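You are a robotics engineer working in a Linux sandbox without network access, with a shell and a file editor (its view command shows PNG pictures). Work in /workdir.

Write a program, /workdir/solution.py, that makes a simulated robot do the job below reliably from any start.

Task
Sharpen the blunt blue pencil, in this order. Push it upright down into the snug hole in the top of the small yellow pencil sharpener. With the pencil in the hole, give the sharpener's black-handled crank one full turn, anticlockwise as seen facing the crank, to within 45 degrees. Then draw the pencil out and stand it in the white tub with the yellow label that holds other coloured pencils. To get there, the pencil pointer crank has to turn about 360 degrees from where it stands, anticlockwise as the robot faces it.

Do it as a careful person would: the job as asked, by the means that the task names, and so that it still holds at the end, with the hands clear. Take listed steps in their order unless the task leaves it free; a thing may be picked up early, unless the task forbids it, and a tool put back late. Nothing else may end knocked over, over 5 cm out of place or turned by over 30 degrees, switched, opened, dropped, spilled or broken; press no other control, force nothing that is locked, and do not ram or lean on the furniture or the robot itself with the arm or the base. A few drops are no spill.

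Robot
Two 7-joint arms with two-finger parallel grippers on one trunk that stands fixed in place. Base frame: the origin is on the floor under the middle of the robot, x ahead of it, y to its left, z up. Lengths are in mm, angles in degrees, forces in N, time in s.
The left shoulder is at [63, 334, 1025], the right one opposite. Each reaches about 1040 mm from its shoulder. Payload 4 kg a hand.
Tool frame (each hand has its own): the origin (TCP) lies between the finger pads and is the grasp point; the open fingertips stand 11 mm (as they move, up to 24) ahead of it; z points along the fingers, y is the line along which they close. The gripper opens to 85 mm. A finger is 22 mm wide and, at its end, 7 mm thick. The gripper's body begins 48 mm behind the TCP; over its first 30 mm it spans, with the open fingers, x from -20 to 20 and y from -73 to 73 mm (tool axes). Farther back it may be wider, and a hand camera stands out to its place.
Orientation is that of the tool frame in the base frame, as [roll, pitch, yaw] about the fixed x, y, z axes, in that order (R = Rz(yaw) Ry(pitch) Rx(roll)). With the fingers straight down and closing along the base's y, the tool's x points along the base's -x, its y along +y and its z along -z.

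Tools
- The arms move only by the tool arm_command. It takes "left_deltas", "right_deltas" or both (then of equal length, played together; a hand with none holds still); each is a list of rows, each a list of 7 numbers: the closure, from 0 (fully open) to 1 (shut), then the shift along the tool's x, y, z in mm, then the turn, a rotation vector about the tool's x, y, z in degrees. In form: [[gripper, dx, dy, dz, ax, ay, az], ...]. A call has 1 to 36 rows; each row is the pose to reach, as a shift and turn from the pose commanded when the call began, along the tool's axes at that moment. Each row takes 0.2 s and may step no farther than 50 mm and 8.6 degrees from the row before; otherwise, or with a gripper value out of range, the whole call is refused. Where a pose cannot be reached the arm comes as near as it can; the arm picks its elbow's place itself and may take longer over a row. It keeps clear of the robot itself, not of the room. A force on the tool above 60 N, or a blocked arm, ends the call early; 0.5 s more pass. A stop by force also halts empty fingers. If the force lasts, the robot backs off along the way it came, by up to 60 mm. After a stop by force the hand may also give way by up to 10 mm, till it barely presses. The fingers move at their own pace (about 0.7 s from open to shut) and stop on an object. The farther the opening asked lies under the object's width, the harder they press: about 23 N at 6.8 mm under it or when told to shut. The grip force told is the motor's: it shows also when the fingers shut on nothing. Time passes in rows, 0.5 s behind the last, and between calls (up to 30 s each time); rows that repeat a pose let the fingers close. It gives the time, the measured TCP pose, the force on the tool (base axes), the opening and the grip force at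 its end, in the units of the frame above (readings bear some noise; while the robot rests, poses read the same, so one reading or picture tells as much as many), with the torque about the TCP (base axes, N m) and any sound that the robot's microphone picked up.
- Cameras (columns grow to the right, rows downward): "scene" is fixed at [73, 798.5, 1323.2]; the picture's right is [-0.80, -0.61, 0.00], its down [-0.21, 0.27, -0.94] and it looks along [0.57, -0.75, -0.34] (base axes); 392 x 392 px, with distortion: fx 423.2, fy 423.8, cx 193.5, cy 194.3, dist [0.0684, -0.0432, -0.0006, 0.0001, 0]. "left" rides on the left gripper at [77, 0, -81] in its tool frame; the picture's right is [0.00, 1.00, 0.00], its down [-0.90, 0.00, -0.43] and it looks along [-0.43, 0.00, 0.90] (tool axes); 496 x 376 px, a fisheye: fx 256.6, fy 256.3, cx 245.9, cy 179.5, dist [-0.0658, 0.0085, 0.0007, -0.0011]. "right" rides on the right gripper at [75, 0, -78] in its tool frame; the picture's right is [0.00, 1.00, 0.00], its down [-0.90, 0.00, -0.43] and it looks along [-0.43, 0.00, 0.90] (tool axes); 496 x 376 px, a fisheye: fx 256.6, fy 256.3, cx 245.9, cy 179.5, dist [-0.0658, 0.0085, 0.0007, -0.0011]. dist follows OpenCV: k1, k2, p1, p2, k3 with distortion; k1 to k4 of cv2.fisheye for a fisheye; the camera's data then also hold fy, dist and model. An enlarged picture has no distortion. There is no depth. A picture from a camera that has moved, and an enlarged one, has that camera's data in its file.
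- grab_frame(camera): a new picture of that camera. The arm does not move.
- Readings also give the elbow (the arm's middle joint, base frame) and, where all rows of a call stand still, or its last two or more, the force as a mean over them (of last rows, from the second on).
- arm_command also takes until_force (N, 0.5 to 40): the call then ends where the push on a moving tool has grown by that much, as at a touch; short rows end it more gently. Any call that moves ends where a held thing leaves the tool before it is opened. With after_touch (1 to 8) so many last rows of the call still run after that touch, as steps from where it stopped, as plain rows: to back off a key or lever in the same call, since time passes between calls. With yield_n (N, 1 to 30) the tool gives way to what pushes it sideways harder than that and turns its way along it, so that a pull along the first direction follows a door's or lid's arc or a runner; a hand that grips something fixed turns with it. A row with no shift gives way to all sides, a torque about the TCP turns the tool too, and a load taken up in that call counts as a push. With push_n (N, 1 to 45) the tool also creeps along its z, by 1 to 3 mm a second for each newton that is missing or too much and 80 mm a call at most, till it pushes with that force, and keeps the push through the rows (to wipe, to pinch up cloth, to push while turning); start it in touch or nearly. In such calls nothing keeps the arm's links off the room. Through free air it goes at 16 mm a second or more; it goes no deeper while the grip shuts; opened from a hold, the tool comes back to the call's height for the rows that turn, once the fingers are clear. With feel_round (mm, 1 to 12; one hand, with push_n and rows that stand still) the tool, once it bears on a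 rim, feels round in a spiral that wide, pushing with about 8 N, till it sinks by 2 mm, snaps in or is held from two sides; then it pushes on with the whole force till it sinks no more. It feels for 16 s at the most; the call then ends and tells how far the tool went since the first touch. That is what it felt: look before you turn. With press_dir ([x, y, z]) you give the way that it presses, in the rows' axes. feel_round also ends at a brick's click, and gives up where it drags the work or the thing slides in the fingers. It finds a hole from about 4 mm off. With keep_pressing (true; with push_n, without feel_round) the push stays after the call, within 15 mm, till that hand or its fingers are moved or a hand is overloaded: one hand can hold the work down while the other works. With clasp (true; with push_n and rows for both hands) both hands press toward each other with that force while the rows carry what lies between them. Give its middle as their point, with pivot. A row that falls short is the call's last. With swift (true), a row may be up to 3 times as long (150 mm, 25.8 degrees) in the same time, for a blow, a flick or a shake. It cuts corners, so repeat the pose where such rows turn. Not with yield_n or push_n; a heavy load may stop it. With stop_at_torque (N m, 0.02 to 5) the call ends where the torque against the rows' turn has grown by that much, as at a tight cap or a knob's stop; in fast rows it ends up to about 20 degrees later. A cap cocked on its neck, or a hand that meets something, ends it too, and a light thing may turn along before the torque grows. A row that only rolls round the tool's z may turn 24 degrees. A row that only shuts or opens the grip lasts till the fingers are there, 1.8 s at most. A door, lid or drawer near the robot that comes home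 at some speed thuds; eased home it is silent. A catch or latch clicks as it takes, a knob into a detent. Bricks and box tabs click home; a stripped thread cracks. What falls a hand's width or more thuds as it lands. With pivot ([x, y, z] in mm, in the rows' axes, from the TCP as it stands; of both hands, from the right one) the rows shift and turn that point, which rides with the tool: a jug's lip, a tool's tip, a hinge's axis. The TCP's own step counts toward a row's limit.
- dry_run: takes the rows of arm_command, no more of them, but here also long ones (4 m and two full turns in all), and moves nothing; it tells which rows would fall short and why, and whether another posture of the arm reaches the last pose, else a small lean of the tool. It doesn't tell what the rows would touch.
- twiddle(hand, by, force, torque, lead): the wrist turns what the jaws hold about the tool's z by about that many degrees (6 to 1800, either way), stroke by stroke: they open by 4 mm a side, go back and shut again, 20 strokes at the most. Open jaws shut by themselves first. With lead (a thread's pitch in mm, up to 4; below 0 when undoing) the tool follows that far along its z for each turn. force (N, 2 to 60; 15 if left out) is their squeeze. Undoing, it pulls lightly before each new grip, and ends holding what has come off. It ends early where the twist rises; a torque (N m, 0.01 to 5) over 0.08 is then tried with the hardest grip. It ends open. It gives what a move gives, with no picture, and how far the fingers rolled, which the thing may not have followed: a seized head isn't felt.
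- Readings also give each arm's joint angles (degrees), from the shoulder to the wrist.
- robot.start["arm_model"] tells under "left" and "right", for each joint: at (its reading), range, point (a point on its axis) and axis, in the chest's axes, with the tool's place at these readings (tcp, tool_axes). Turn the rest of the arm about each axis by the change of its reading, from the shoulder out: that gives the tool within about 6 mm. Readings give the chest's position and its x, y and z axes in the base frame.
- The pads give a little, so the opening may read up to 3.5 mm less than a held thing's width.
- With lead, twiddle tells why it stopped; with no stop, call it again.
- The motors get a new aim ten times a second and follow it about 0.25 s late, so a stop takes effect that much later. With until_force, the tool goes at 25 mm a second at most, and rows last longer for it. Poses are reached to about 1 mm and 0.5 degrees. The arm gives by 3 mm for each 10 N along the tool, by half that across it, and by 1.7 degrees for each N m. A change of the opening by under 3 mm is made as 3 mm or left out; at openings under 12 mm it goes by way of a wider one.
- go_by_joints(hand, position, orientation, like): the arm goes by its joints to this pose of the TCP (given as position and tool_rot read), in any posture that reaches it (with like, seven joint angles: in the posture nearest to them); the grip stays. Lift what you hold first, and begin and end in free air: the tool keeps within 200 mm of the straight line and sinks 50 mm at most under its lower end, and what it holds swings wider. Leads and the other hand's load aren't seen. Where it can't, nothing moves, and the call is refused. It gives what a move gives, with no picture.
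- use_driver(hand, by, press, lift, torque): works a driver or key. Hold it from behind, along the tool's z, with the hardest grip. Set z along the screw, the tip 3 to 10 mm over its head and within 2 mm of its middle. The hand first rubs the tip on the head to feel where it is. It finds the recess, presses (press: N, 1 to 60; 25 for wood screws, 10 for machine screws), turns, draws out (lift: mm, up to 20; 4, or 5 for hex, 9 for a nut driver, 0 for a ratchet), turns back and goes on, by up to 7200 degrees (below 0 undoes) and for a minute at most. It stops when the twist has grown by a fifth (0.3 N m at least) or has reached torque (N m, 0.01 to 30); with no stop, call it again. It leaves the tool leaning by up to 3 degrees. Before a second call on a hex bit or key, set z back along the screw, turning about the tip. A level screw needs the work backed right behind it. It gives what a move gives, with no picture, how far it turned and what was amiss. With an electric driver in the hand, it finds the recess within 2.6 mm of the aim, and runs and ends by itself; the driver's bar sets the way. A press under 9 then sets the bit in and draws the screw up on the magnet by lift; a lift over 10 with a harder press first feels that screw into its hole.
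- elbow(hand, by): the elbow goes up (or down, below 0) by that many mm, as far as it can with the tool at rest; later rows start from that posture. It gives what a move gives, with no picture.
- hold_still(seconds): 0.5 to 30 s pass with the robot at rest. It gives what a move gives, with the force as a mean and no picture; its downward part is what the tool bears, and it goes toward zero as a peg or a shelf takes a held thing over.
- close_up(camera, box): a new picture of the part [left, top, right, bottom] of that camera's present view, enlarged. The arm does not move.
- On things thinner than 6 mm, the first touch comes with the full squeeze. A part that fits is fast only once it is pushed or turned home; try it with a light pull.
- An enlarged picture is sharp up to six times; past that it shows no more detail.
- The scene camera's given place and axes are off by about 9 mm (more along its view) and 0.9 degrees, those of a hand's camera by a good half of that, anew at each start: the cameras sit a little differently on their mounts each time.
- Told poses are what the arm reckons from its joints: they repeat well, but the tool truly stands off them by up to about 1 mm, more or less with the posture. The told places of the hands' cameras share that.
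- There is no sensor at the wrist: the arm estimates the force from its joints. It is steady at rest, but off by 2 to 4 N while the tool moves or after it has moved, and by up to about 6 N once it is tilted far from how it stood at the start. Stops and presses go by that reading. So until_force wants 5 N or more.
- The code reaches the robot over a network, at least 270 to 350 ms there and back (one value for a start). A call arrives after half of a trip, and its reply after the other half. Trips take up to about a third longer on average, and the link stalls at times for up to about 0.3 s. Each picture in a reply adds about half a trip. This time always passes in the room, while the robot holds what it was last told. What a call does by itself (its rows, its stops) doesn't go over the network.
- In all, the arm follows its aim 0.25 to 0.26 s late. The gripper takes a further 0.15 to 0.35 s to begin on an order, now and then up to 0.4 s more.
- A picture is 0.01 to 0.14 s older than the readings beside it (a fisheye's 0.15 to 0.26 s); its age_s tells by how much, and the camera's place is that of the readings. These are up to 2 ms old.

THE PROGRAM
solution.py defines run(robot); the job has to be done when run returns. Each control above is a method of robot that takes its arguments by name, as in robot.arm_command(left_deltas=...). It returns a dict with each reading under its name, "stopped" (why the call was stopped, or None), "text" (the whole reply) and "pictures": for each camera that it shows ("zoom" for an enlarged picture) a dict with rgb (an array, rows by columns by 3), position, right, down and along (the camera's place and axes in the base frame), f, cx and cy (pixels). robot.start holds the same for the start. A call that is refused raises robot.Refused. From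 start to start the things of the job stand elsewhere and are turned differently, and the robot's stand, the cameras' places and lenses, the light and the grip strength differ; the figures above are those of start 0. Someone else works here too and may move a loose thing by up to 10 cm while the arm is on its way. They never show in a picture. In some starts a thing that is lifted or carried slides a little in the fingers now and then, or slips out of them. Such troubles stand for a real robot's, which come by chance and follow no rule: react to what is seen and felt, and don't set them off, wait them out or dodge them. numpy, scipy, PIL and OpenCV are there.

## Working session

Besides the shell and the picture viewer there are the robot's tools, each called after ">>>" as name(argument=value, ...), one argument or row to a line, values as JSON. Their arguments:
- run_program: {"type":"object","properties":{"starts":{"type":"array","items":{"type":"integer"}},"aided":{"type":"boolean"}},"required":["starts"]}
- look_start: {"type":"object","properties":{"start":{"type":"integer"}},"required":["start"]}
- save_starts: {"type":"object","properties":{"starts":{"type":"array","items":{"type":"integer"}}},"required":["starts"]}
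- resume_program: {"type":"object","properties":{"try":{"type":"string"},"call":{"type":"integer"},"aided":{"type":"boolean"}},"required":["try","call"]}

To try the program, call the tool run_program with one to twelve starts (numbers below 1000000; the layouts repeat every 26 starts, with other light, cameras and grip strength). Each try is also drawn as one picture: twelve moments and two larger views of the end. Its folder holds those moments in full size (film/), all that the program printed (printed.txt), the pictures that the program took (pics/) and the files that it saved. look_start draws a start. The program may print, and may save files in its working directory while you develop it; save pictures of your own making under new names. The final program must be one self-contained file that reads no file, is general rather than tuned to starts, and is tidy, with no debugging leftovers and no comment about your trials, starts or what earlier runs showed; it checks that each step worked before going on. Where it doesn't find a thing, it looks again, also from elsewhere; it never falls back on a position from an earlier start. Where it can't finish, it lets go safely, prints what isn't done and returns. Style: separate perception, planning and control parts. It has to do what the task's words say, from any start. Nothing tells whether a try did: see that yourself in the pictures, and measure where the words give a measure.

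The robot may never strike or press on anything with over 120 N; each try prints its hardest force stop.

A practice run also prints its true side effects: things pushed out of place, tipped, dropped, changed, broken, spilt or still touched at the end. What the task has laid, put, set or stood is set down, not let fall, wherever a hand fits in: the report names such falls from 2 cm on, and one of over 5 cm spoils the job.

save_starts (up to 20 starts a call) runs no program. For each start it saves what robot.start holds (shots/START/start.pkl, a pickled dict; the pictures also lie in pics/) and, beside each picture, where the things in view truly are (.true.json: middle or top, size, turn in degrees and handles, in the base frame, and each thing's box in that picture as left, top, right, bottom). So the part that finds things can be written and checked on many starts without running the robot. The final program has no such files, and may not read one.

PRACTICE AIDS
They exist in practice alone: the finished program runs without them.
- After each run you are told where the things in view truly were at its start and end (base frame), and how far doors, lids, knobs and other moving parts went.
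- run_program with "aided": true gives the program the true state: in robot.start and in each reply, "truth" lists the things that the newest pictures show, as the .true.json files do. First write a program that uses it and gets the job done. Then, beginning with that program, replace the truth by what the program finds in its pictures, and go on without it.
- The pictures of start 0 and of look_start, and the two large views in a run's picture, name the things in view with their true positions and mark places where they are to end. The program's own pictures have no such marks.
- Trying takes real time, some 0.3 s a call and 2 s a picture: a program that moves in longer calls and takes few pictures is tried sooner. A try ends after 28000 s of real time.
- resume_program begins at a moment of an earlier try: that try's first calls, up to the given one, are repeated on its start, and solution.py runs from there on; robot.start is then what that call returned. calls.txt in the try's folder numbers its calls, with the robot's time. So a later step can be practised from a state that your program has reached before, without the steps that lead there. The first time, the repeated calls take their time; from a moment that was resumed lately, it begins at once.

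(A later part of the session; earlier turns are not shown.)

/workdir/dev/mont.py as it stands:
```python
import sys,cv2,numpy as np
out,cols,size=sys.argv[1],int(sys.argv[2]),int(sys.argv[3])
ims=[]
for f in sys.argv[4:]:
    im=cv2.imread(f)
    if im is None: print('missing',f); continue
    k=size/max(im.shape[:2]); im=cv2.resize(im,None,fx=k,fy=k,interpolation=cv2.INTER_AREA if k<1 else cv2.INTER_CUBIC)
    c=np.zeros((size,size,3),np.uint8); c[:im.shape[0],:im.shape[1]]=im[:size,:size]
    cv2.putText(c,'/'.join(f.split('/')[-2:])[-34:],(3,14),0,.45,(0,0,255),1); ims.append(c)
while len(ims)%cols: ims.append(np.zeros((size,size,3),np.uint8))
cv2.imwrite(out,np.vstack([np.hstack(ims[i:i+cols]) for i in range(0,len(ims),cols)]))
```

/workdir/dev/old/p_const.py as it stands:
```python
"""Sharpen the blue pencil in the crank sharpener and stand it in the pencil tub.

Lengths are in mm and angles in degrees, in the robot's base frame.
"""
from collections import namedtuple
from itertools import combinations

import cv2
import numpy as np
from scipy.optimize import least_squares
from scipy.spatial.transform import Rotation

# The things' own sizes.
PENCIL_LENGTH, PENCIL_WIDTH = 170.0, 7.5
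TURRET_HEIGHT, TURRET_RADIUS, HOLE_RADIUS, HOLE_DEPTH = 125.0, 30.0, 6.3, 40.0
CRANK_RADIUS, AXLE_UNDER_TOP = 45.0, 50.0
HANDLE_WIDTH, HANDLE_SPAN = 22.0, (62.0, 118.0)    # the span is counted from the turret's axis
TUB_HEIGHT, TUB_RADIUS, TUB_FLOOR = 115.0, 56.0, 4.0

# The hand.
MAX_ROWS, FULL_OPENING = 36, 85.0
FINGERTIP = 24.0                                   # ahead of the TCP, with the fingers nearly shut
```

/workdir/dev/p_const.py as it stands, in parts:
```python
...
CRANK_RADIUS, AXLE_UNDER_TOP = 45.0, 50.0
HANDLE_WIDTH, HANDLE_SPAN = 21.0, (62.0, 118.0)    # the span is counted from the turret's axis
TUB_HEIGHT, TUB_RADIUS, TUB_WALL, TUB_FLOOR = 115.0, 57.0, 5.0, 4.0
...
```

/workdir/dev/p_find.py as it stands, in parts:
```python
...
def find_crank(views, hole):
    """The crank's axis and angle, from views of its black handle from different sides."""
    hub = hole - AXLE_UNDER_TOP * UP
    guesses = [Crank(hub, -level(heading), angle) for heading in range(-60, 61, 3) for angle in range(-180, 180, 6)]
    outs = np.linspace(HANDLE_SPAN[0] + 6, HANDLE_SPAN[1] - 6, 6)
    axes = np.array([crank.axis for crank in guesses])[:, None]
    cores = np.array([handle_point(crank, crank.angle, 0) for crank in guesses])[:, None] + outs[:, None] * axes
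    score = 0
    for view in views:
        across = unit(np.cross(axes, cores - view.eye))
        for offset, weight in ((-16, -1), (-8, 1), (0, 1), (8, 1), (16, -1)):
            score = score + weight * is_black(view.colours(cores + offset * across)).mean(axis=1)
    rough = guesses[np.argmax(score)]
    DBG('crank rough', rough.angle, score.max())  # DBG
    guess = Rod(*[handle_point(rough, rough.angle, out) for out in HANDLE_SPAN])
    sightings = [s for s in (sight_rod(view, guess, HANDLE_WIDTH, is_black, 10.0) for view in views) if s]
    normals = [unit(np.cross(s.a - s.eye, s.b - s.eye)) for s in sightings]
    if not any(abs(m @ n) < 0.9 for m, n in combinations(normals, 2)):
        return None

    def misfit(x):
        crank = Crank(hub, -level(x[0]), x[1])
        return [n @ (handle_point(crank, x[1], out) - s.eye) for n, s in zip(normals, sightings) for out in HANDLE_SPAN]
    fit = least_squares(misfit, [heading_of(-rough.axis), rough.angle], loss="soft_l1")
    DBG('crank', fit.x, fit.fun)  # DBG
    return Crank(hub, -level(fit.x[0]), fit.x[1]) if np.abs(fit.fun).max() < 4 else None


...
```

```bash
        arm.move(arm.model.drawn_in(backed(pose, 30)), arm.model.drawn_in(shifted(pose, 130 * UP)), pace=20.0)
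        self.check_hold()

    def insert(self):
        scene, (arm, pencil, _) = self.scene, self.hold
        watcher = self.other(arm)
        R = plan_insertion(arm, scene, pencil)
        hover = upright_at(scene.hole + 32 * UP, pencil, R)
        deep = shifted(hover, -(32 + HOLE_DEPTH) * UP)
        arm.travel(backed(hover, 130), then=[hover, deep, backed(deep, 70)], pace=20.0)
        arm.move(hover, pace=15.0)
        headings = [(46, 56), (100, 48)]
        for _ in range(8):
            self.check_hold()
            rod = self.sight_held_pencil(watcher, headings)
            headings.reverse()
            pencil = in_tool(rod, arm.aim)
            self.hold = self.hold._replace(pencil=pencil)
            off, slant = rod.a - scene.hole, unit(rod.b - rod.a)
            aligned = np.linalg.norm(off[:2]) < 0.9 and np.linalg.norm(slant[:2]) < 0.02
            if aligned and self.push_home(off[2]):
                break
            arm.move(upright_at(scene.hole + 18 * UP, pencil, arm.aim.R), pace=6.0)
        else:
            raise Trouble("the pencil did not go into the hole")
        self.check_hold()
        scene.standing = in_room(pencil, arm.pose)
        self.let_go(arm)
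        arm.park()

    def push_home(self, height):
        """Lowers the pencil from that height over the hole. True if it went to the bottom; else it is lifted again."""
        arm = self.hold.arm
        start = arm.aim
        for force in (6.0, 9.0):
            depth = start.p[2] - arm.pose.p[2] - height
            if depth > HOLE_DEPTH - 5:
                break
            arm.touch(-UP, HOLE_DEPTH + 8 - depth, force)
            self.check_hold()
        depth = start.p[2] - arm.pose.p[2] - height
        TRUTH('depth', depth)  # DBG
        if depth < HOLE_DEPTH / 2:
            arm.move(start, pace=8.0)
        return depth >= HOLE_DEPTH / 2

    def turn_crank(self):
        scene = self.scene
        sweep = 360 - self.turned
        arm, poses = plan_cranking(self.arms, scene, sweep)
        DBG('cranking', arm.side, poses[0].p, poses[0].R[:, 2])  # DBG
        if arm is self.left:
            self.right.park()
        arm.open_to(45)
        arm.travel(backed(poses[0], 60), then=poses[::6])
        arm.move(backed(poses[0], 35))
        if arm.touch(poses[0].R[:, 2], 35, force=8.0, step=4.0):
            raise Trouble("the hand met something on its way to the handle")
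        arm.open_to(0)
        step = sweep / (len(poses) - 1)
        for first in range(1, len(poses), 12):
            DBG('crank', self.turned, arm.width, arm.reading[arm.side + '_contact_force'], arm.pose.p - arm.aim.p)  # DBG
            if not arm.grips(HANDLE_WIDTH):
                raise Trouble("the fingers are not on the handle")
            part = poses[first:first + 12]
            arrived = arm.follow(part, until_force=35.0)
            reached = 1 + np.argmin([np.linalg.norm(pose.p - arm.aim.p) for pose in part])
            self.turned += step * reached
            scene.crank = scene.crank._replace(angle=scene.crank.angle + step * reached)
            if not arrived:
                raise Trouble("the crank resisted")
        self.let_go(arm, 40)
        if arm is self.left:
            arm.park()

    def draw_out(self):
        arm, rod = self.right, self.scene.standing
        along = unit(rod.b - rod.a)
        pose = plan_top_grip(arm, rod)
        arm.open_to(40)
        arm.travel(backed(pose, 65), then=[pose, shifted(pose, 110 * along)])
        arm.move(pose, pace=12.0)
        arm.open_to(0)
        DBG('width', arm.width)  # DBG
        if not arm.grips(PENCIL_WIDTH):
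            raise Trouble("the fingers missed the pencil's top")
        self.hold = Hold(arm, in_tool(Rod(rod.b - PENCIL_LENGTH * along, rod.b), pose), pose)
        self.tub_before = self.scene.tub
        if arm.touch(along, HOLE_DEPTH + 12, force=15.0, step=4.0):
            raise Trouble("the pencil did not come out of the hole")
        self.scene.standing = None
        arm.move(shifted(arm.aim, 58 * UP), pace=15.0)
        self.check_hold()

    def stand_in_tub(self):
        scene, (arm, pencil, _) = self.scene, self.hold
        for _ in range(3):
            self.inspect_tub()
            self.check_hold()
            self.tub_before = scene.tub
            upright, lean = plan_standing(arm, scene, pencil)
            foot = in_room(pencil, upright).a
            DBG('standing', foot, lean @ UP, upright.R[:, 2])  # DBG
            above = shifted(upright, 185 * UP)
            arm.travel(above, then=[upright, swung(upright, lean, foot)], pace=15.0)
            met = arm.touch(-UP, 165, step=5.0) or arm.touch(-UP, 45)
            self.check_hold()
            short = arm.pose.p[2] - upright.p[2]
            TRUTH('floor', met, short)  # DBG
            if met and abs(short) < 25:
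                break
            arm.move(above, pace=15.0)
        else:
            raise Trouble("the pencil did not reach the tub's floor")
        leaning = shifted(swung(upright, lean, foot), (short + 1.5) * UP)
        arm.move(*[between(arm.aim, leaning, t) for t in (0.5, 1.0)], pace=6.0)
        self.let_go(arm, 22)

    def let_go(self, arm, width=30):
        arm.open_to(max(width, arm.width + 12) if arm.closure == 1 else arm.width)
        self.hold = None
        arm.follow(eased([arm.aim, arm.model.drawn_in(backed(arm.aim, 65))], 12.0))
        arm.open_to(FULL_OPENING)

    def recover(self):
        """Puts a pencil that is still held back where it was taken, and frees the hands."""
        for arm in self.arms:
            arm.settle()
        if self.hold and self.hold.arm.grips(PENCIL_WIDTH) and not self.scene.standing:
            arm, _, pose = self.hold
            arm.move(arm.model.drawn_in(shifted(arm.aim, 50 * UP)), pace=15.0)
            arm.travel(arm.model.drawn_in(shifted(pose, 130 * UP)), pace=20.0)
            arm.move(arm.model.drawn_in(shifted(pose, 55 * UP)), pace=15.0)
            arm.touch(unit(pose.p - arm.aim.p), 65)
        for arm in self.arms:
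            if arm.closure > 0:
                self.let_go(arm)
        for arm in self.arms:
            arm.park()


def run(robot):
    robot = WRAP(robot)  # DBG
    job = Job(robot)
    for _ in range(8):
        for step in (job.carry_on, job.recover):
            try:
                step()
            except (Trouble, robot.Refused) as trouble:
                print(f"Trouble: {trouble}")
        if job.done:
            print("The pencil is sharpened and stands in the tub.")
            return
    print("Not done: " + ("" if job.sharpened else "sharpening the pencil, ") + "standing the pencil in the tub.")
E
cat > dbg.py <<'E'


_T = {}
def DBG(*a):
    with np.printoptions(suppress=True, precision=2, linewidth=250):
        print('  %5.1f' % _T.get('clock', 0), *[round(float(x), 2) if isinstance(x, (float, np.floating)) else x for x in a])
def TRUTH(what, *a):
    key = {'tub': 'pencil tub', 'hole': 'pencil pointer hole', 'crank': 'pencil pointer crank'}.get(what, 'blunt pencil')
    t = _T.get(key, {})
    DBG(what.upper(), *a, '| true', {k: t[k] for k in ('centre', 'top', 'now', 'tilt', 'foot_top_z') if k in t})
def WRAP(robot):
    class W:
        start = robot.start; Refused = robot.Refused
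        def __getattr__(s, n):
            def f(**k):
                r = getattr(robot, n)(**k)
                if 'clock' in r: _T['clock'] = r['clock']
                for t in r.get('truth', []):
                    if t['name'] != 'blunt pencil' or t['centre'][0] < 880: _T[t['name']] = t
                return r
            return f
    return W()
E
cat > build.sh <<'E'
#!/bin/bash
# build.sh [final]
cd /workdir/dev
cat p_const.py p_geom.py p_view.py p_cal.py p_find.py p_kin.py p_plan.py p_ctl.py p_job.py > /tmp/all.py
if [ "$1" = final ]; then grep -v '# DBG$' /tmp/all.py > ../solution.py; else cat /tmp/all.py dbg.py > ../solution.py; fi
python3 -m py_compile ../solution.py && wc -l ../solution.py
E
chmod +x build.sh; ./build.sh; python3 -m pyflakes ../solution.py 2>&1 | head
```

```text
1203 ../solution.py
python3.13: No module named pyflakes
```

```bash
cd /workdir; wc -l dev/p_*.py
```

```text
   41 dev/p_cal.py
   32 dev/p_const.py
  123 dev/p_ctl.py
  230 dev/p_find.py
   67 dev/p_geom.py
  367 dev/p_job.py
   78 dev/p_kin.py
  199 dev/p_plan.py
   44 dev/p_view.py
 1181 total
```

>>> run_program(
  starts=[0],
  aided=true,
)

```text
start 0: the program ran to its end; ended at 300 s after 214 calls; force stops 0; side effects: none; picture: runs/009_start0/film.png
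truly, at the start (base frame, mm): blunt pencil middle [750.0, 335.0, 783.0], turned -180.0 degrees; pencil pointer hole top [670.0, 0.0, 865.0], turned -180.0 degrees; pencil pointer crank middle [598.0, 0.0, 887.0], turned to 0.0 degrees (shut 0.0, open 360.0); colored pencil middle [600.0, -95.0, 863.0], turned -133.0 degrees; colored pencil middle [618.0, -84.0, 861.0], turned -164.0 degrees; colored pencil middle [620.0, -166.0, 868.0], turned -14.0 degrees; colored pencil middle [659.0, -94.0, 863.0], turned 137.0 degrees
truly, at the end (base frame, mm): blunt pencil middle [750.0, 335.0, 783.0], turned -180.0 degrees; pencil pointer hole top [670.0, 0.0, 865.0], turned -180.0 degrees; pencil pointer crank middle [598.0, 0.0, 887.0], turned to 0.0 degrees (shut 0.0, open 360.0); colored pencil middle [620.0, -166.0, 868.0], turned -14.0 degrees; colored pencil middle [600.0, -95.0, 863.0], turned -133.0 degrees; pencil tub middle [630.0, -124.0, 838.0], turned 167.0 degrees; colored pencil middle [618.0, -84.0, 861.0], turned -164.0 degrees; colored pencil middle [659.0, -94.0, 863.0], turned 137.0 degrees
truly, parts that move: pencil pointer crank turns from 0 (shut) to 360 (open) degrees: 0 at the start, 0 to 0 on the way, 0 at the end; eyelet press lever turns from 0 (shut) to 65 (open) degrees: -0 at the start, -0 to -0 on the way, -0 at the end; eyelet press ram slides from 0 (shut) to 20 (open) mm: -0 at the start, -0 to -0 on the way, -0 at the end; seal embosser lever turns from 0 (shut) to 65 (open) degrees: -0 at the start, -0 to -0 on the way, -0 at the end
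 [ 628.54 -125.86  895.15] [ 45.  48.  51. 105. 108. 111. 114. 135. 138. 141. 144. 249. 252. 255. 258.] []
  211.1 TUB [ 628.54 -125.86  895.15] | true {'centre': [630.0, -124.0, 838.0], 'tilt': 0, 'foot_top_z': [780.0, 895.0]}
  225.1 circle [668.98  -1.81 904.6 ] 29.86 1.0
  225.1 circle [670.35  -1.26 904.6 ] 29.66 1.0
  225.1 circle [669.56  -1.25 904.6 ] 29.75 1.0
  225.1 HOLE [669.63  -1.45 904.59] | true {'top': [670.0, 0.0, 865.0]}
  225.1 crank rough 6 7.5
  225.1 rod 105 106 [-0.06  2.29] 0.0 55.5 19.5
  225.1 rod 107 107 [-0.05  1.27] 0.0 53.5 19.6
Trouble: the crank was not made out
  234.7 JOINTS right [-38.9   4.2 -32.6  92.5  -0.6  59.3   6.6] [-9.71  2.83 -0.93 93.45 -4.28 59.05 10.2 ]
  241.8 tub spot Spot(score=np.float32(3.058304), at=array([ 630.66, -125.87,  895.15]))
  241.8 circle [ 628.68 -125.79  895.15] 57.91 0.93
  241.8 tub [ 628.68 -125.79  895.15] [ 45.  48.  51. 105. 108. 111. 114. 135. 138. 141. 144. 249. 252. 255. 258.] []
  241.8 TUB [ 628.68 -125.79  895.15] | true {'centre': [630.0, -124.0, 838.0], 'tilt': 0, 'foot_top_z': [780.0, 895.0]}
  255.5 circle [669.2   -1.74 904.59] 29.85 1.0
  255.5 circle [670.28  -1.33 904.59] 29.62 1.0
  255.5 circle [669.57  -1.35 904.59] 29.72 1.0
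  255.5 HOLE [669.7   -1.45 904.51] | true {'top': [670.0, 0.0, 865.0]}
  255.5 crank rough 0 7.67
  255.5 rod 106 106 [-0.    0.75] 0.0 55.5 19.6
  255.5 rod 108 108 [-0.   0.1] 0.0 53.5 19.6
Trouble: the crank was not made out
  265.1 JOINTS right [-37.9   4.3 -31.7  92.5  -0.5  59.2   7. ] [-9.71  2.83 -0.93 93.45 -4.28 59.05 10.2 ]
  272.1 tub spot Spot(score=np.float32(2.9525702), at=array([ 630.26, -126.3 ,  895.15]))
  272.1 circle [ 628.66 -126.02  895.15] 57.95 0.93
  272.1 tub [ 628.66 -126.02  895.15] [ 45.  48.  51. 105. 108. 111. 114. 135. 138. 141. 144. 249. 252. 255. 258.] []
  272.1 TUB [ 628.66 -126.02  895.15] | true {'centre': [630.0, -124.0, 838.0], 'tilt': 0, 'foot_top_z': [780.0, 895.0]}
  286.1 circle [669.18  -1.87 904.51] 29.89 1.0
  286.1 circle [670.28  -1.16 904.51] 29.7 1.0
  286.1 circle [669.51  -0.97 904.51] 29.77 1.0
  286.1 HOLE [669.63  -1.41 904.64] | true {'top': [670.0, 0.0, 865.0]}
  286.1 crank rough 0 7.83
  286.1 rod 106 106 [-0.    0.99] 0.0 55.5 19.6
  286.1 rod 108 108 [ 0.  -0.1] 0.0 53.5 19.5
Trouble: the crank was not made out
  295.9 JOINTS right [-38.1   4.3 -31.4  92.7  -1.2  58.8   7.6] [-9.71  2.83 -0.93 93.45 -4.28 59.05 10.2 ]
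Not done: sharpening the pencil, standing the pencil in the tub.
```

```bash
cd /workdir; head -30 runs/009_start0/printed.txt; python3 dev/mont.py /tmp/m.jpg 3 480 $(ls runs/009_start0/pics/*zoom.png | head -6)
```

```text
   16.2 cal [  1.37   1.93   0.17  -0.06   0.26  -0.04 779.55] 508 1277 0.49 [158, 193, 180, 197, 243, 306]
   20.4 JOINTS left [52.2  2.9 65.3 95.  -9.2 59.6 15.5] [-9.37  2.81 -0.5  93.48 -4.33 59.05 10.29]
   42.0 cal [  3.6    2.49 -14.73  -0.05   0.51  -0.42 780.75] 468 1352 0.39 [205, 183, 200, 204, 246, 314]
   46.1 JOINTS right [48.5  2.9 61.4 94.7 -8.9 59.8 15.1] [-6.1   2.72  2.9  93.56 -4.57 59.07 10.47]
   51.1 spots [Spot(score=np.float64(1.9766980584124527), at=array([668.15,  -1.93, 905.15])), Spot(score=np.float32(2.7513409), at=array([ 630.53, -127.2 ,  895.15]))]
   60.5 tub spot Spot(score=np.float32(3.0827692), at=array([ 630.45, -125.16,  895.15]))
   60.5 circle [ 628.75 -125.99  895.15] 57.9 0.93
   60.5 tub [ 628.75 -125.99  895.15] [ 45.  48.  51. 105. 108. 111. 114. 135. 138. 141. 144. 249. 252. 255. 258.] []
   60.5 TUB [ 628.75 -125.99  895.15] | true {'centre': [630.0, -124.0, 838.0], 'tilt': 0, 'foot_top_z': [780.0, 895.0]}
   74.2 circle [669.17  -1.83 905.15] 29.84 1.0
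   74.2 circle [670.49  -1.94 905.15] 29.56 1.0
   74.2 circle [669.    -1.41 905.15] 29.7 1.0
   74.2 HOLE [669.68  -1.31 904.23] | true {'top': [670.0, 0.0, 865.0]}
   74.2 crank rough -6 7.67
   74.2 rod 106 106 [ 0.05 -0.51] 0.0 55.5 19.6
   74.2 rod 107 108 [ 0.05 -1.51] 0.0 54.0 19.6
Trouble: the crank was not made out
   87.2 tub spot Spot(score=np.float32(3.0055892), at=array([ 630.  , -124.77,  895.15]))
   87.2 circle [ 628.57 -125.75  895.15] 57.9 0.94
   87.2 tub [ 628.57 -125.75  895.15] [ 45.  48.  51. 105. 108. 111. 114. 135. 138. 141. 144. 249. 252. 255. 258.] []
   87.2 TUB [ 628.57 -125.75  895.15] | true {'centre': [630.0, -124.0, 838.0], 'tilt': 0, 'foot_top_z': [780.0, 895.0]}
  101.1 circle [669.24  -1.46 904.23] 29.92 1.0
  101.1 circle [670.31  -1.09 904.23] 29.68 1.0
  101.1 circle [669.82  -1.03 904.23] 29.76 1.0
  101.1 HOLE [669.78  -1.22 904.25] | true {'top': [670.0, 0.0, 865.0]}
  101.1 crank rough 0 7.67
  101.1 rod 107 107 [-0.    0.76] 0.0 55.5 19.5
  101.1 rod 108 108 [0.   0.09] 0.0 53.5 19.5
Trouble: the crank was not made out
  111.0 JOINTS right [-38.9   4.4 -32.6  92.5  -0.5  59.2   7. ] [-9.71  2.83 -0.93 93.45 -4.28 59.05 10.2 ]
```

View /tmp/m.jpg

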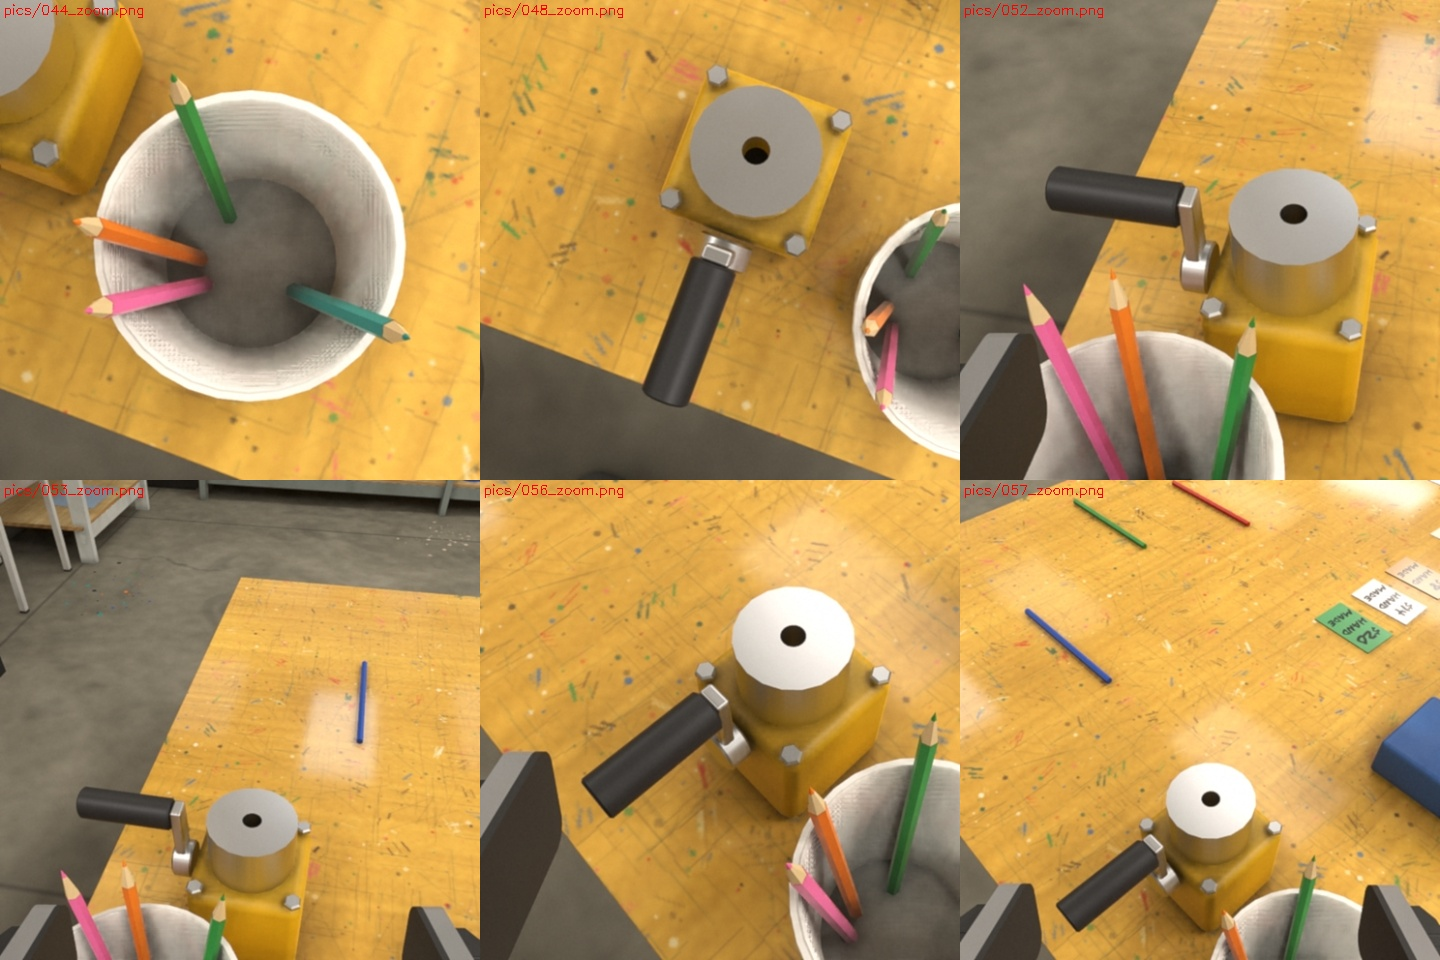

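```bash
cd /workdir; sed -i 's/abs(m @ n) < 0.9 for/abs(m @ n) < 0.97 for/' dev/p_find.py; sed -i 's/^HANDLE_WIDTH, HANDLE_SPAN = 21.0/HANDLE_WIDTH, HANDLE_SPAN = 20.5/' dev/p_const.py; dev/build.sh
```

```text
1203 ../solution.py
```

>>> run_program(
  starts=[0],
  aided=true,
)

```text
start 0: the program ran to its end; ended at 374 s after 215 calls; force stops 0; side effects: none; picture: runs/010_start0/film.png
truly, at the start (base frame, mm): blunt pencil middle [750.0, 335.0, 783.0], turned -180.0 degrees; pencil pointer hole top [670.0, 0.0, 865.0], turned -180.0 degrees; pencil pointer crank middle [598.0, 0.0, 887.0], turned to 0.0 degrees (shut 0.0, open 360.0); colored pencil middle [600.0, -95.0, 863.0], turned -133.0 degrees; colored pencil middle [618.0, -84.0, 861.0], turned -164.0 degrees; colored pencil middle [620.0, -166.0, 868.0], turned -14.0 degrees; colored pencil middle [659.0, -94.0, 863.0], turned 137.0 degrees
truly, at the end (base frame, mm): blunt pencil middle [601.0, -138.0, 862.0], turned 45.0 degrees; pencil pointer hole top [670.0, 0.0, 865.0], turned -180.0 degrees; pencil pointer crank middle [598.0, -7.0, 886.0], turned to 348.1 degrees (shut 0.0, open 360.0); table pencils top [630.0, -124.0, 784.0], turned 166.0 degrees; colored pencil middle [620.0, -166.0, 868.0], turned -14.0 degrees; colored pencil middle [600.0, -95.0, 863.0], turned -134.0 degrees; pencil tub middle [630.0, -124.0, 838.0], turned 166.0 degrees; colored pencil middle [618.0, -84.0, 861.0], turned -164.0 degrees; colored pencil middle [659.0, -94.0, 863.0], turned 136.0 degrees
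truly, parts that move: pencil pointer crank turns from 0 (shut) to 360 (open) degrees: 0 at the start, -1.1 to 348.3 on the way, 348.1 at the end; eyelet press lever turns from 0 (shut) to 65 (open) degrees: -0 at the start, -0 to -0 on the way, -0 at the end; eyelet press ram slides from 0 (shut) to 20 (open) mm: -0 at the start, -0 to -0 on the way, -0 at the end; seal embosser lever turns from 0 (shut) to 65 (open) degrees: -0 at the start, -0 to -0 on the way, -0 at the end
56 4.4  2.62]
  271.8 crank 177.32 21.7 [6.5, 22.5, -13.4] [-0.63 19.76 -9.78]
  275.0 crank 236.57 21.7 [-5.6, 2.7, -2.3] [-2.11  3.7  -4.67]
  278.3 crank 295.82 22.0 [-8.2, -4.7, -3.1] [-1.71 -3.32 -4.31]
  281.5 crank 355.06 21.7 [-15.1, -21.5, 10.3] [ -0.12 -18.9    5.23]
  304.4 circle [669.42  -1.9  904.74] 29.97 0.99
  304.4 circle [670.48  -1.16 904.74] 29.67 0.97
  304.4 circle [669.8   -1.19 904.74] 29.81 0.97
  304.4 HOLE [669.82  -1.25 904.74] | true {'top': [670.0, 0.0, 865.0]}
  304.4 crank rough -12 7.67
  304.4 rod 107 107 [-0.   1.1] 0.0 55.5 19.7
  304.4 rod 108 109 [-0.    0.22] 0.0 54.0 19.7
  304.4 crank [  0.06 -12.69] [ 0.51  0.33 -0.37 -0.46]
  304.4 CRANK -12.69 348.13 | true {'centre': [598.0, -7.0, 886.0], 'now': 348.1}
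  304.4 rod 253 253 [ 0.   -1.45] 0.0 126.5 6.5
  304.4 rod 253 255 [ 0.  -0.8] 0.0 128.0 6.6
  304.4 STANDING Rod(a=array([671.23,  -0.9 , 912.63]), b=array([ 670.93,   -0.55, 1033.15])) | true {'centre': [671.0, 0.0, 950.0], 'tilt': 0, 'foot_top_z': [865.0, 1035.0]}
  316.3 width 8.0
  326.1 tub spot Spot(score=np.float32(2.5512018), at=array([ 629.75, -124.57,  895.08]))
  326.1 circle [ 628.91 -126.04  895.08] 58.09 0.83
  326.1 tub [ 628.91 -126.04  895.08] [ 45.  48.  51. 105. 108. 111. 114. 135. 138. 141. 144. 249. 252. 255. 258.] []
  326.1 TUB [ 628.91 -126.04  895.08] | true {'centre': [630.0, -124.0, 838.0], 'tilt': 0, 'foot_top_z': [780.0, 895.0]}
  326.1 plan to stand the pencil in the tub 65 -38.75
  326.1 standing [ 636.52 -123.57  784.08] [-0.36 -0.12  0.93] [-0.    0.5  -0.87]
  343.8 stop right stopped in row 14 (right hand): the force on the tool changed by as much as was asked; the commanded pose now lies on the row's line, as far along as the tool got [ 637.2 -127.9  945.1] [-2.9, 1.0, 1.8]
  345.1 FLOOR True -1.77 | true {'centre': [637.0, -123.0, 869.0], 'tilt': 0, 'foot_top_z': [784.0, 954.0]}
  360.9 tub spot Spot(score=np.float32(2.9803085), at=array([ 629.72, -126.74,  895.08]))
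  360.9 circle [ 628.73 -126.09  895.08] 58.08 0.92
  360.9 tub [ 628.73 -126.09  895.08] [ 45.  48.  51. 105. 108. 111. 114. 135. 138. 141. 144. 201. 204. 207. 210. 249. 252. 255. 258.] [201. 204. 207. 210.]
  360.9 TUB [ 628.73 -126.09  895.08] | true {'centre': [630.0, -124.0, 838.0], 'tilt': 0, 'foot_top_z': [780.0, 895.0]}
  360.9 blue [] [201. 204. 207. 210.]
  370.4 JOINTS right [24.1  2.3 35.1 94.3 -6.9 59.5 12.7] [-6.1   2.72  2.9  93.56 -4.57 59.07 10.47]
The pencil is sharpened and stands in the tub.
```

```bash
cd /workdir; grep -v "circle\| rod \|tub spot\| tub \[\|rough" runs/010_start0/printed.txt | cut -c1-260
```

```text
   16.2 cal [  1.37   1.94   0.41  -0.07   0.26  -0.02 779.53] 517 1245 0.49 [182, 168, 180, 212, 239, 264]
   20.2 JOINTS left [52.6  3.2 66.  94.9 -9.6 59.6 16. ] [-9.37  2.81 -0.5  93.48 -4.33 59.05 10.29]
   41.9 cal [  4.08   1.95 -15.76  -0.12   0.45  -0.47 780.62] 472 1336 0.43 [174, 184, 209, 234, 234, 301]
   45.9 JOINTS right [48.6  2.9 61.5 94.7 -9.  59.8 15. ] [-6.1   2.72  2.9  93.56 -4.57 59.07 10.47]
   51.0 spots [Spot(score=np.float64(1.9706610232065989), at=array([668.34,  -0.91, 905.08])), Spot(score=np.float32(2.661625), at=array([ 630.62, -126.46,  895.08]))]
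   59.0 TUB [ 629.16 -126.    895.08] | true {'centre': [630.0, -124.0, 838.0], 'tilt': 0, 'foot_top_z': [780.0, 895.0]}
   72.7 HOLE [669.82  -1.25 904.74] | true {'top': [670.0, 0.0, 865.0]}
   72.7 crank [-0.03 -0.81] [ 0.34  0.22 -0.36 -0.25]
   72.7 CRANK -0.81 0.0 | true {'centre': [598.0, 0.0, 887.0], 'now': 0.0}
   72.7 STANDING None | true {'centre': [750.0, 335.0, 783.0], 'tilt': 90, 'foot_top_z': [780.0, 787.0]}
   72.7 plan to pick up the pencil 56 -36.0
   72.7 pick left [749.78 354.56 805.13] [ 0.  0. -1.]
   80.2 LYING Rod(a=array([750.68, 418.4 , 783.83]), b=array([750.66, 248.4 , 783.83])) | true {'centre': [750.0, 335.0, 783.0], 'tilt': 90, 'foot_top_z': [780.0, 787.0]}
   80.2 plan to pick up the pencil 56 -36.0
   90.0 stop left stopped in row 14 (left hand): the force on the tool changed by as much as was asked; the commanded pose now lies on the row's line, as far along as the tool got [751.5 354.  804. ] [-1.4, -0.9, 0.6]
   91.3 touch [751.7 354.  804. ] [750.67 353.4  805.13]
   94.7 width 0.0
Trouble: the fingers missed the pencil
  114.0 JOINTS right [-37.8   4.  -31.3  92.9  -0.9  58.6   7.3] [-9.71  2.83 -0.93 93.45 -4.28 59.05 10.2 ]
  121.1 TUB [ 628.96 -126.01  895.08] | true {'centre': [630.0, -124.0, 838.0], 'tilt': 0, 'foot_top_z': [780.0, 895.0]}
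  134.8 HOLE [669.82  -1.25 904.74] | true {'top': [670.0, 0.0, 865.0]}
  134.8 crank [-0.04 -1.01] [ 0.33  0.24 -0.35 -0.27]
  134.8 CRANK -1.01 -0.2 | true {'centre': [598.0, 0.0, 887.0], 'now': 0.0}
  134.8 STANDING None | true {'centre': [690.0, 271.0, 783.0], 'tilt': 90, 'foot_top_z': [780.0, 787.0]}
  139.8 JOINTS right [-37.8   4.2 -31.2  92.7  -0.9  58.9   7.4] [-9.71  2.83 -0.93 93.45 -4.28 59.05 10.2 ]
  145.8 plan to pick up the pencil 86 -36.0
  145.8 pick left [689.72 290.89 805.13] [ 0.  0. -1.]
  153.1 LYING Rod(a=array([692.46, 184.36, 783.83]), b=array([688.38, 354.31, 783.83])) | true {'centre': [690.0, 271.0, 783.0], 'tilt': 90, 'foot_top_z': [780.0, 787.0]}
  153.1 plan to pick up the pencil 86 -36.0
  162.7 stop left stopped in row 13 (left hand): the force on the tool changed by as much as was asked; the commanded pose now lies on the row's line, as far along as the tool got [690.7 289.2 804. ] [-1.1, 0.9, -0.1]
  164.0 touch [690.8 289.2 804. ] [689.94 289.33 805.13]
  167.7 width 7.2
  167.7 top 65.0 Rod(a=array([-104.94,   -1.03,   21.48]), b=array([65.06, -0.96, 21.48]))
  171.2 plan to put the pencil in the hole 6 -20.0
  192.5 HELD [ 1.51 -4.3  33.02] [-0.02  0.03  1.  ] [ 2.4  -4.46  1.76] | true {'centre': [670.0, -2.0, 1023.0], 'tilt': 2, 'foot_top_z': [938.0, 1108.0]}
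  201.8 HELD [ 0.45 -0.7  18.33] [-0.  0.  1.] [ 0.67 -0.6   0.57] | true {'centre': [671.0, 0.0, 1008.0], 'tilt': 0, 'foot_top_z': [923.0, 1093.0]}
  209.5 stop left stopped in row 32 (left hand): the force on the tool changed by as much as was asked; the commanded pose now lies on the row's line, as far along as the tool got [660.   19.2 969.2] [-1.2, 3.8, -1.9]
  210.8 DEPTH 39.93 | true {'centre': [671.0, 0.0, 950.0], 'tilt': 0, 'foot_top_z': [865.0, 1035.0]}
  224.3 JOINTS left [ 66.3   5.1  82.4  95.  -12.7  60.5  18.9] [-9.37  2.81 -0.5  93.48 -4.33 59.05 10.29]
  243.8 HOLE [669.82  -1.25 904.74] | true {'top': [670.0, 0.0, 865.0]}
  243.8 crank [-0.03 -1.23] [ 0.31  0.23 -0.34 -0.26]
  243.8 CRANK -1.23 -0.41 | true {'centre': [598.0, 0.0, 887.0], 'now': 0.0}
  243.8 STANDING Rod(a=array([671.18,  -1.21, 912.99]), b=array([ 670.82,   -0.88, 1033.3 ])) | true {'centre': [671.0, 0.0, 950.0], 'tilt': 0, 'foot_top_z': [865.0, 1035.0]}
  248.1 TUB [ 628.96 -126.16  895.08] | true {'centre': [630.0, -124.0, 838.0], 'tilt': 0, 'foot_top_z': [780.0, 895.0]}
  248.1 plan to turn the crank 16 -11.76
  248.1 cranking right [563.22  -2.16 903.58] [ 0.77 -0.   -0.64]
  262.2 crank -0.41 22.0 [-3.7, -2.7, -2.0] [ 0.18  0.06 -0.08]
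  265.4 crank 58.83 21.7 [-6.8, -8.9, 5.0] [ 0.56 -5.87  2.57]
  268.6 crank 118.08 21.3 [-1.2, 3.0, 3.2] [0.56 4.4  2.62]
  271.8 crank 177.32 21.7 [6.5, 22.5, -13.4] [-0.63 19.76 -9.78]
  275.0 crank 236.57 21.7 [-5.6, 2.7, -2.3] [-2.11  3.7  -4.67]
  278.3 crank 295.82 22.0 [-8.2, -4.7, -3.1] [-1.71 -3.32 -4.31]
  281.5 crank 355.06 21.7 [-15.1, -21.5, 10.3] [ -0.12 -18.9    5.23]
  304.4 HOLE [669.82  -1.25 904.74] | true {'top': [670.0, 0.0, 865.0]}
  304.4 crank [  0.06 -12.69] [ 0.51  0.33 -0.37 -0.46]
  304.4 CRANK -12.69 348.13 | true {'centre': [598.0, -7.0, 886.0], 'now': 348.1}
  304.4 STANDING Rod(a=array([671.23,  -0.9 , 912.63]), b=array([ 670.93,   -0.55, 1033.15])) | true {'centre': [671.0, 0.0, 950.0], 'tilt': 0, 'foot_top_z': [865.0, 1035.0]}
  316.3 width 8.0
  326.1 TUB [ 628.91 -126.04  895.08] | true {'centre': [630.0, -124.0, 838.0], 'tilt': 0, 'foot_top_z': [780.0, 895.0]}
  326.1 plan to stand the pencil in the tub 65 -38.75
  326.1 standing [ 636.52 -123.57  784.08] [-0.36 -0.12  0.93] [-0.    0.5  -0.87]
  343.8 stop right stopped in row 14 (right hand): the force on the tool changed by as much as was asked; the commanded pose now lies on the row's line, as far along as the tool got [ 637.2 -127.9  945.1] [-2.9, 1.0, 1.8]
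  345.1 FLOOR True -1.77 | true {'centre': [637.0, -123.0, 869.0], 'tilt': 0, 'foot_top_z': [784.0, 954.0]}
  360.9 TUB [ 628.73 -126.09  895.08] | true {'centre': [630.0, -124.0, 838.0], 'tilt': 0, 'foot_top_z': [780.0, 895.0]}
  360.9 blue [] [201. 204. 207. 210.]
  370.4 JOINTS right [24.1  2.3 35.1 94.3 -6.9 59.5 12.7] [-6.1   2.72  2.9  93.56 -4.57 59.07 10.47]
The pencil is sharpened and stands in the tub.
```

View /workdir/runs/010_start0/film.png

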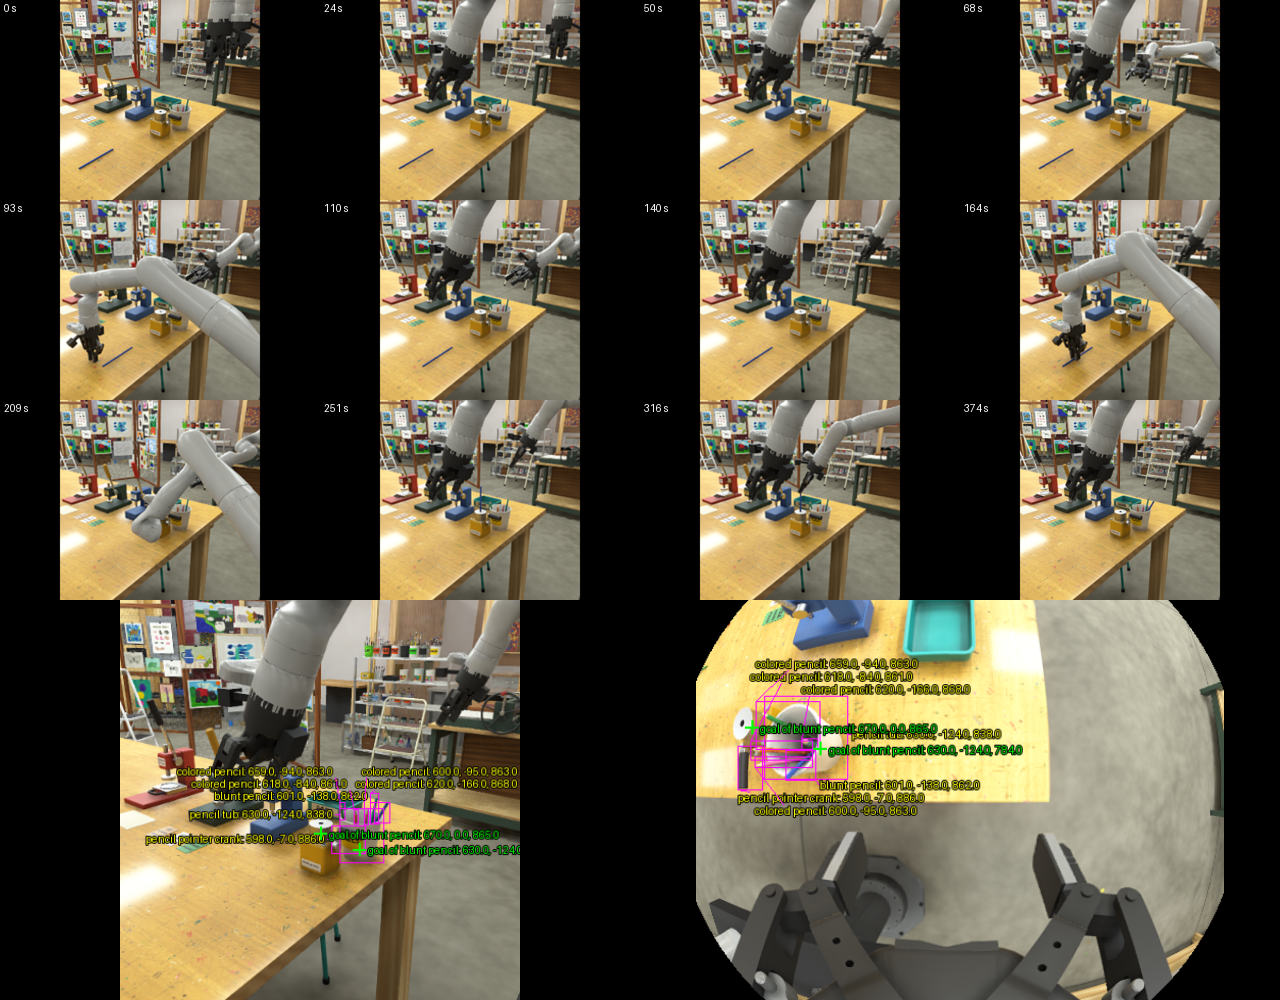

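```bash
cd /workdir; grep -i "right\|crank" runs/006_start0/printed.txt | grep -v "^zoom\|{" | cut -c1-250 | tail -32; sed -n '/crank/,$p' dev/e3.py | head -30; awk '$2>255 && $2<295' runs/010_start0/calls.txt
```

```text
move right t 58.8 [554.5, -0.4, 1063.2] [-179.8, 26.8, 179.9] F [-1.6, -0.3, -1.7] T [-0.17, -0.25, 0.21] w 85.1 0.1 J [8.0, 41.0, -69.6, 75.8, 64.0, 81.0, 103.9] None
grip right t 60.4 [553.7, 0.4, 1063.2] [-179.8, 26.9, -179.9] F [-1.7, -0.5, -1.2] T [-0.09, -0.19, 0.21] w 42.6 0.0 J [8.0, 40.9, -69.7, 75.9, 64.0, 80.9, 104.0] None
move right t 63.6 [479.6, -0.0, 999.4] [129.9, -0.2, 89.9] F [-4.3, -2.6, -0.3] T [0.32, -0.34, 0.58] w 42.6 0.2 J [43.4, 23.1, -23.2, 112.4, 79.0, 53.1, -29.5] None
move right t 66.8 [480.6, -0.4, 999.9] [-179.6, -49.9, -0.4] F [-3.3, -1.3, -3.0] T [0.09, -0.56, 0.35] w 42.6 0.0 J [47.5, 22.2, -17.3, 112.5, 77.3, 50.4, -118.4] None
move right t 68.2 [532.3, -0.5, 939.1] [-179.9, -49.9, -0.1] F [-2.5, -0.9, -2.0] T [0.01, -0.46, 0.33] w 42.6 0.0 J [44.9, 31.4, -13.1, 111.6, 89.4, 44.9, -127.7] None
move right t 69.6 [572.5, 0.2, 903.4] [179.4, -49.8, 0.5] F [-3.0, -2.4, -2.2] T [0.19, -0.44, 0.49] w 42.6 0.0 J [42.5, 37.6, -10.9, 108.1, 95.5, 42.2, -130.7] None
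grip right t 71.7 [572.9, 0.2, 903.8] [179.4, -49.9, 0.5] F [-2.6, -2.7, -2.6] T [0.25, -0.63, 0.5] w 22.0 22.5 J [42.5, 37.6, -10.9, 108.1, 95.5, 42.2, -130.7] None
30 right t 74.2 [573.2, 17.5, 899.2] [178.9, -50.1, 0.5] F [-5.9, -9.4, 2.3] T [-0.12, -0.47, 0.51] w 21.7 22.8 J [44.2, 39.6, -11.2, 105.2, 93.4, 44.0, -129.3] None
60 right t 76.2 [573.4, 39.4, 880.2] [-180.0, -49.9, -0.1] F [-5.4, -9.7, 1.3] T [-0.06, -0.33, 0.37] w 21.3 22.4 J [45.6, 42.9, -11.3, 102.6, 94.0, 44.6, -131.1] None
90 right t 78.2 [574.0, 44.2, 861.2] [179.9, -50.2, -0.1] F [-7.2, -11.1, 3.8] T [-0.2, -0.42, 0.21] w 21.7 23.0 J [46.4, 45.5, -10.9, 102.2, 96.3, 45.1, -134.3] None
120 right t 80.6 [574.3, 40.1, 838.5] [-179.5, -50.4, -0.2] F [-6.0, -10.8, 7.0] T [-0.13, -0.4, 0.43] w 21.3 22.7 J [46.3, 48.0, -10.3, 103.6, 101.5, 45.1, -140.3] None
150 right t 82.6 [574.1, 28.6, 818.8] [-179.2, -50.0, -0.3] F [-0.4, -1.2, 3.3] T [-0.01, -0.49, 0.25] w 21.3 22.5 J [45.3, 49.5, -10.1, 105.6, 106.1, 44.8, -145.2] None
180 right t 84.6 [572.6, 5.8, 807.6] [179.4, -49.7, 0.8] F [6.3, 9.1, -2.1] T [-0.41, -0.32, 0.05] w 21.3 22.9 J [43.7, 49.9, -9.9, 108.8, 110.3, 45.2, -148.8] None
210 right t 87.1 [571.9, -26.1, 820.2] [-179.8, -49.6, 0.0] F [-0.2, 2.8, -1.1] T [-0.03, -0.31, 0.33] w 21.7 22.7 J [40.3, 46.9, -10.2, 113.8, 114.8, 44.6, -152.0] None
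240 right t 89.1 [571.5, -39.4, 836.1] [-179.8, -49.8, 0.2] F [-4.4, 2.9, -2.1] T [-0.25, -0.36, 0.5] w 21.7 22.4 J [38.9, 44.2, -10.4, 115.9, 115.5, 43.8, -151.5] None
270 right t 91.1 [571.7, -45.3, 856.9] [179.3, -49.7, 0.3] F [-6.5, -0.1, -1.7] T [-0.05, -0.18, 0.53] w 21.7 22.7 J [39.6, 41.0, -9.1, 115.9, 111.3, 42.0, -147.2] None
300 right t 93.6 [571.9, -43.9, 879.8] [179.8, -49.7, -0.2] F [-10.0, -6.7, -1.6] T [-0.15, -0.22, 0.5] w 22.0 22.6 J [39.6, 37.9, -9.1, 115.1, 106.9, 40.4, -142.2] None
330 right t 95.6 [574.0, -28.8, 905.1] [179.6, -50.5, -0.2] F [-15.9, -14.1, 4.3] T [-0.38, -0.32, 0.31] w 21.7 22.9 J [41.1, 36.0, -9.4, 112.2, 100.2, 41.0, -135.3] None
360 right t 97.5 [576.9, 6.1, 906.3] [-179.2, -50.8, -0.5] F [-3.9, -6.5, 2.7] T [0.11, -0.38, 0.48] w 21.7 22.2 J [43.1, 37.9, -10.3, 107.6, 96.8, 42.2, -132.3] None
grip right t 100.0 [576.9, 6.2, 906.3] [-179.3, -50.8, -0.5] F [-2.1, -3.5, -1.4] T [0.29, -0.24, 0.64] w 42.6 0.1 J [43.2, 37.9, -10.3, 107.6, 96.7, 42.2, -132.3] None
move right t 101.2 [517.1, 1.2, 949.0] [-179.0, -49.7, -0.2] F [-1.7, -0.8, -2.8] T [0.1, -0.45, 0.22] w 42.6 0.0 J [45.8, 29.2, -13.6, 112.9, 87.9, 45.0, -127.2] None
def tr(b,names=('blunt pencil','pencil pointer crank')):
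    for t in b.get('truth',[]):
        if t['name'] in names and t['centre'][0]<900: print('   TRUE',{k:v for k,v in t.items() if k in('centre','tilt','yaw','now','handles','foot_top_z')})
def gt(b,c,name):
    r=b.r.grab_frame(camera=c); tr(r); return b.save(r['pictures'][c],name)
def run(robot):
    b=B(robot); b.last=robot.hold_still(seconds=0.5); b.grip['left']=1.0
    Ru=frame([0,-1,0],[0,0,1])
    b.move('left',[670,21.3,1022],Ru)
    b.move('left',[670,21.3,1020],Ru)
    p=gt(b,'right','e_r0')
    b.zoom('right',p,[670,0,915],50,'e_r1')
    b.move('left',[670,21.3,970],Ru,step=2,until_force=6)
    p=gt(b,'right','e_r2')
    b.last=robot.hold_still(seconds=0.5); b.show('left')
    b.setgrip('left',0.6)
    b.move('left',b.pose('left')[0]+[0,150,0])
    p=gt(b,'right','e_r3')
    b.zoom('right',p,[670,0,960],80,'e_r4')
    b.move('right',*cam_pose([450,0,1100],[670,0,930],[0,0,-1]))
    t=np.radians(40); Rc=frame([np.cos(t),0,-np.sin(t)],[0,0,-1])
    Rc=frame([np.cos(t),0,-np.sin(t)],[0,0,1])
    b.setgrip('right',0.5)
    b.move('right',[480,0,1000],frame([np.cos(t),0,-np.sin(t)],[0,1,0]))
    b.move('right',[480,0,1000],Rc)
    z=Rc[:,2]; H=np.array([578,0,900.])
    b.move('right',H-60*z,Rc)
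    b.move('right',H-6*z,Rc)
    p=gt(b,'right','e_r5')
    b.setgrip('right',1.0)
154 256.2 s arm_command
155 258.0 s arm_command
156 260.6 s arm_command
157 262.2 s arm_command
158 265.4 s arm_command
159 268.6 s arm_command
160 271.8 s arm_command
161 275.0 s arm_command
162 278.3 s arm_command
163 281.5 s arm_command
164 282.5 s arm_command
165 284.3 s arm_command
166 285.3 s arm_command
167 288.1 s arm_command
168 289.9 s arm_command
169 290.9 s arm_command
170 291.2 s dry_run
171 294.5 s arm_command
172 294.8 s close_up
```

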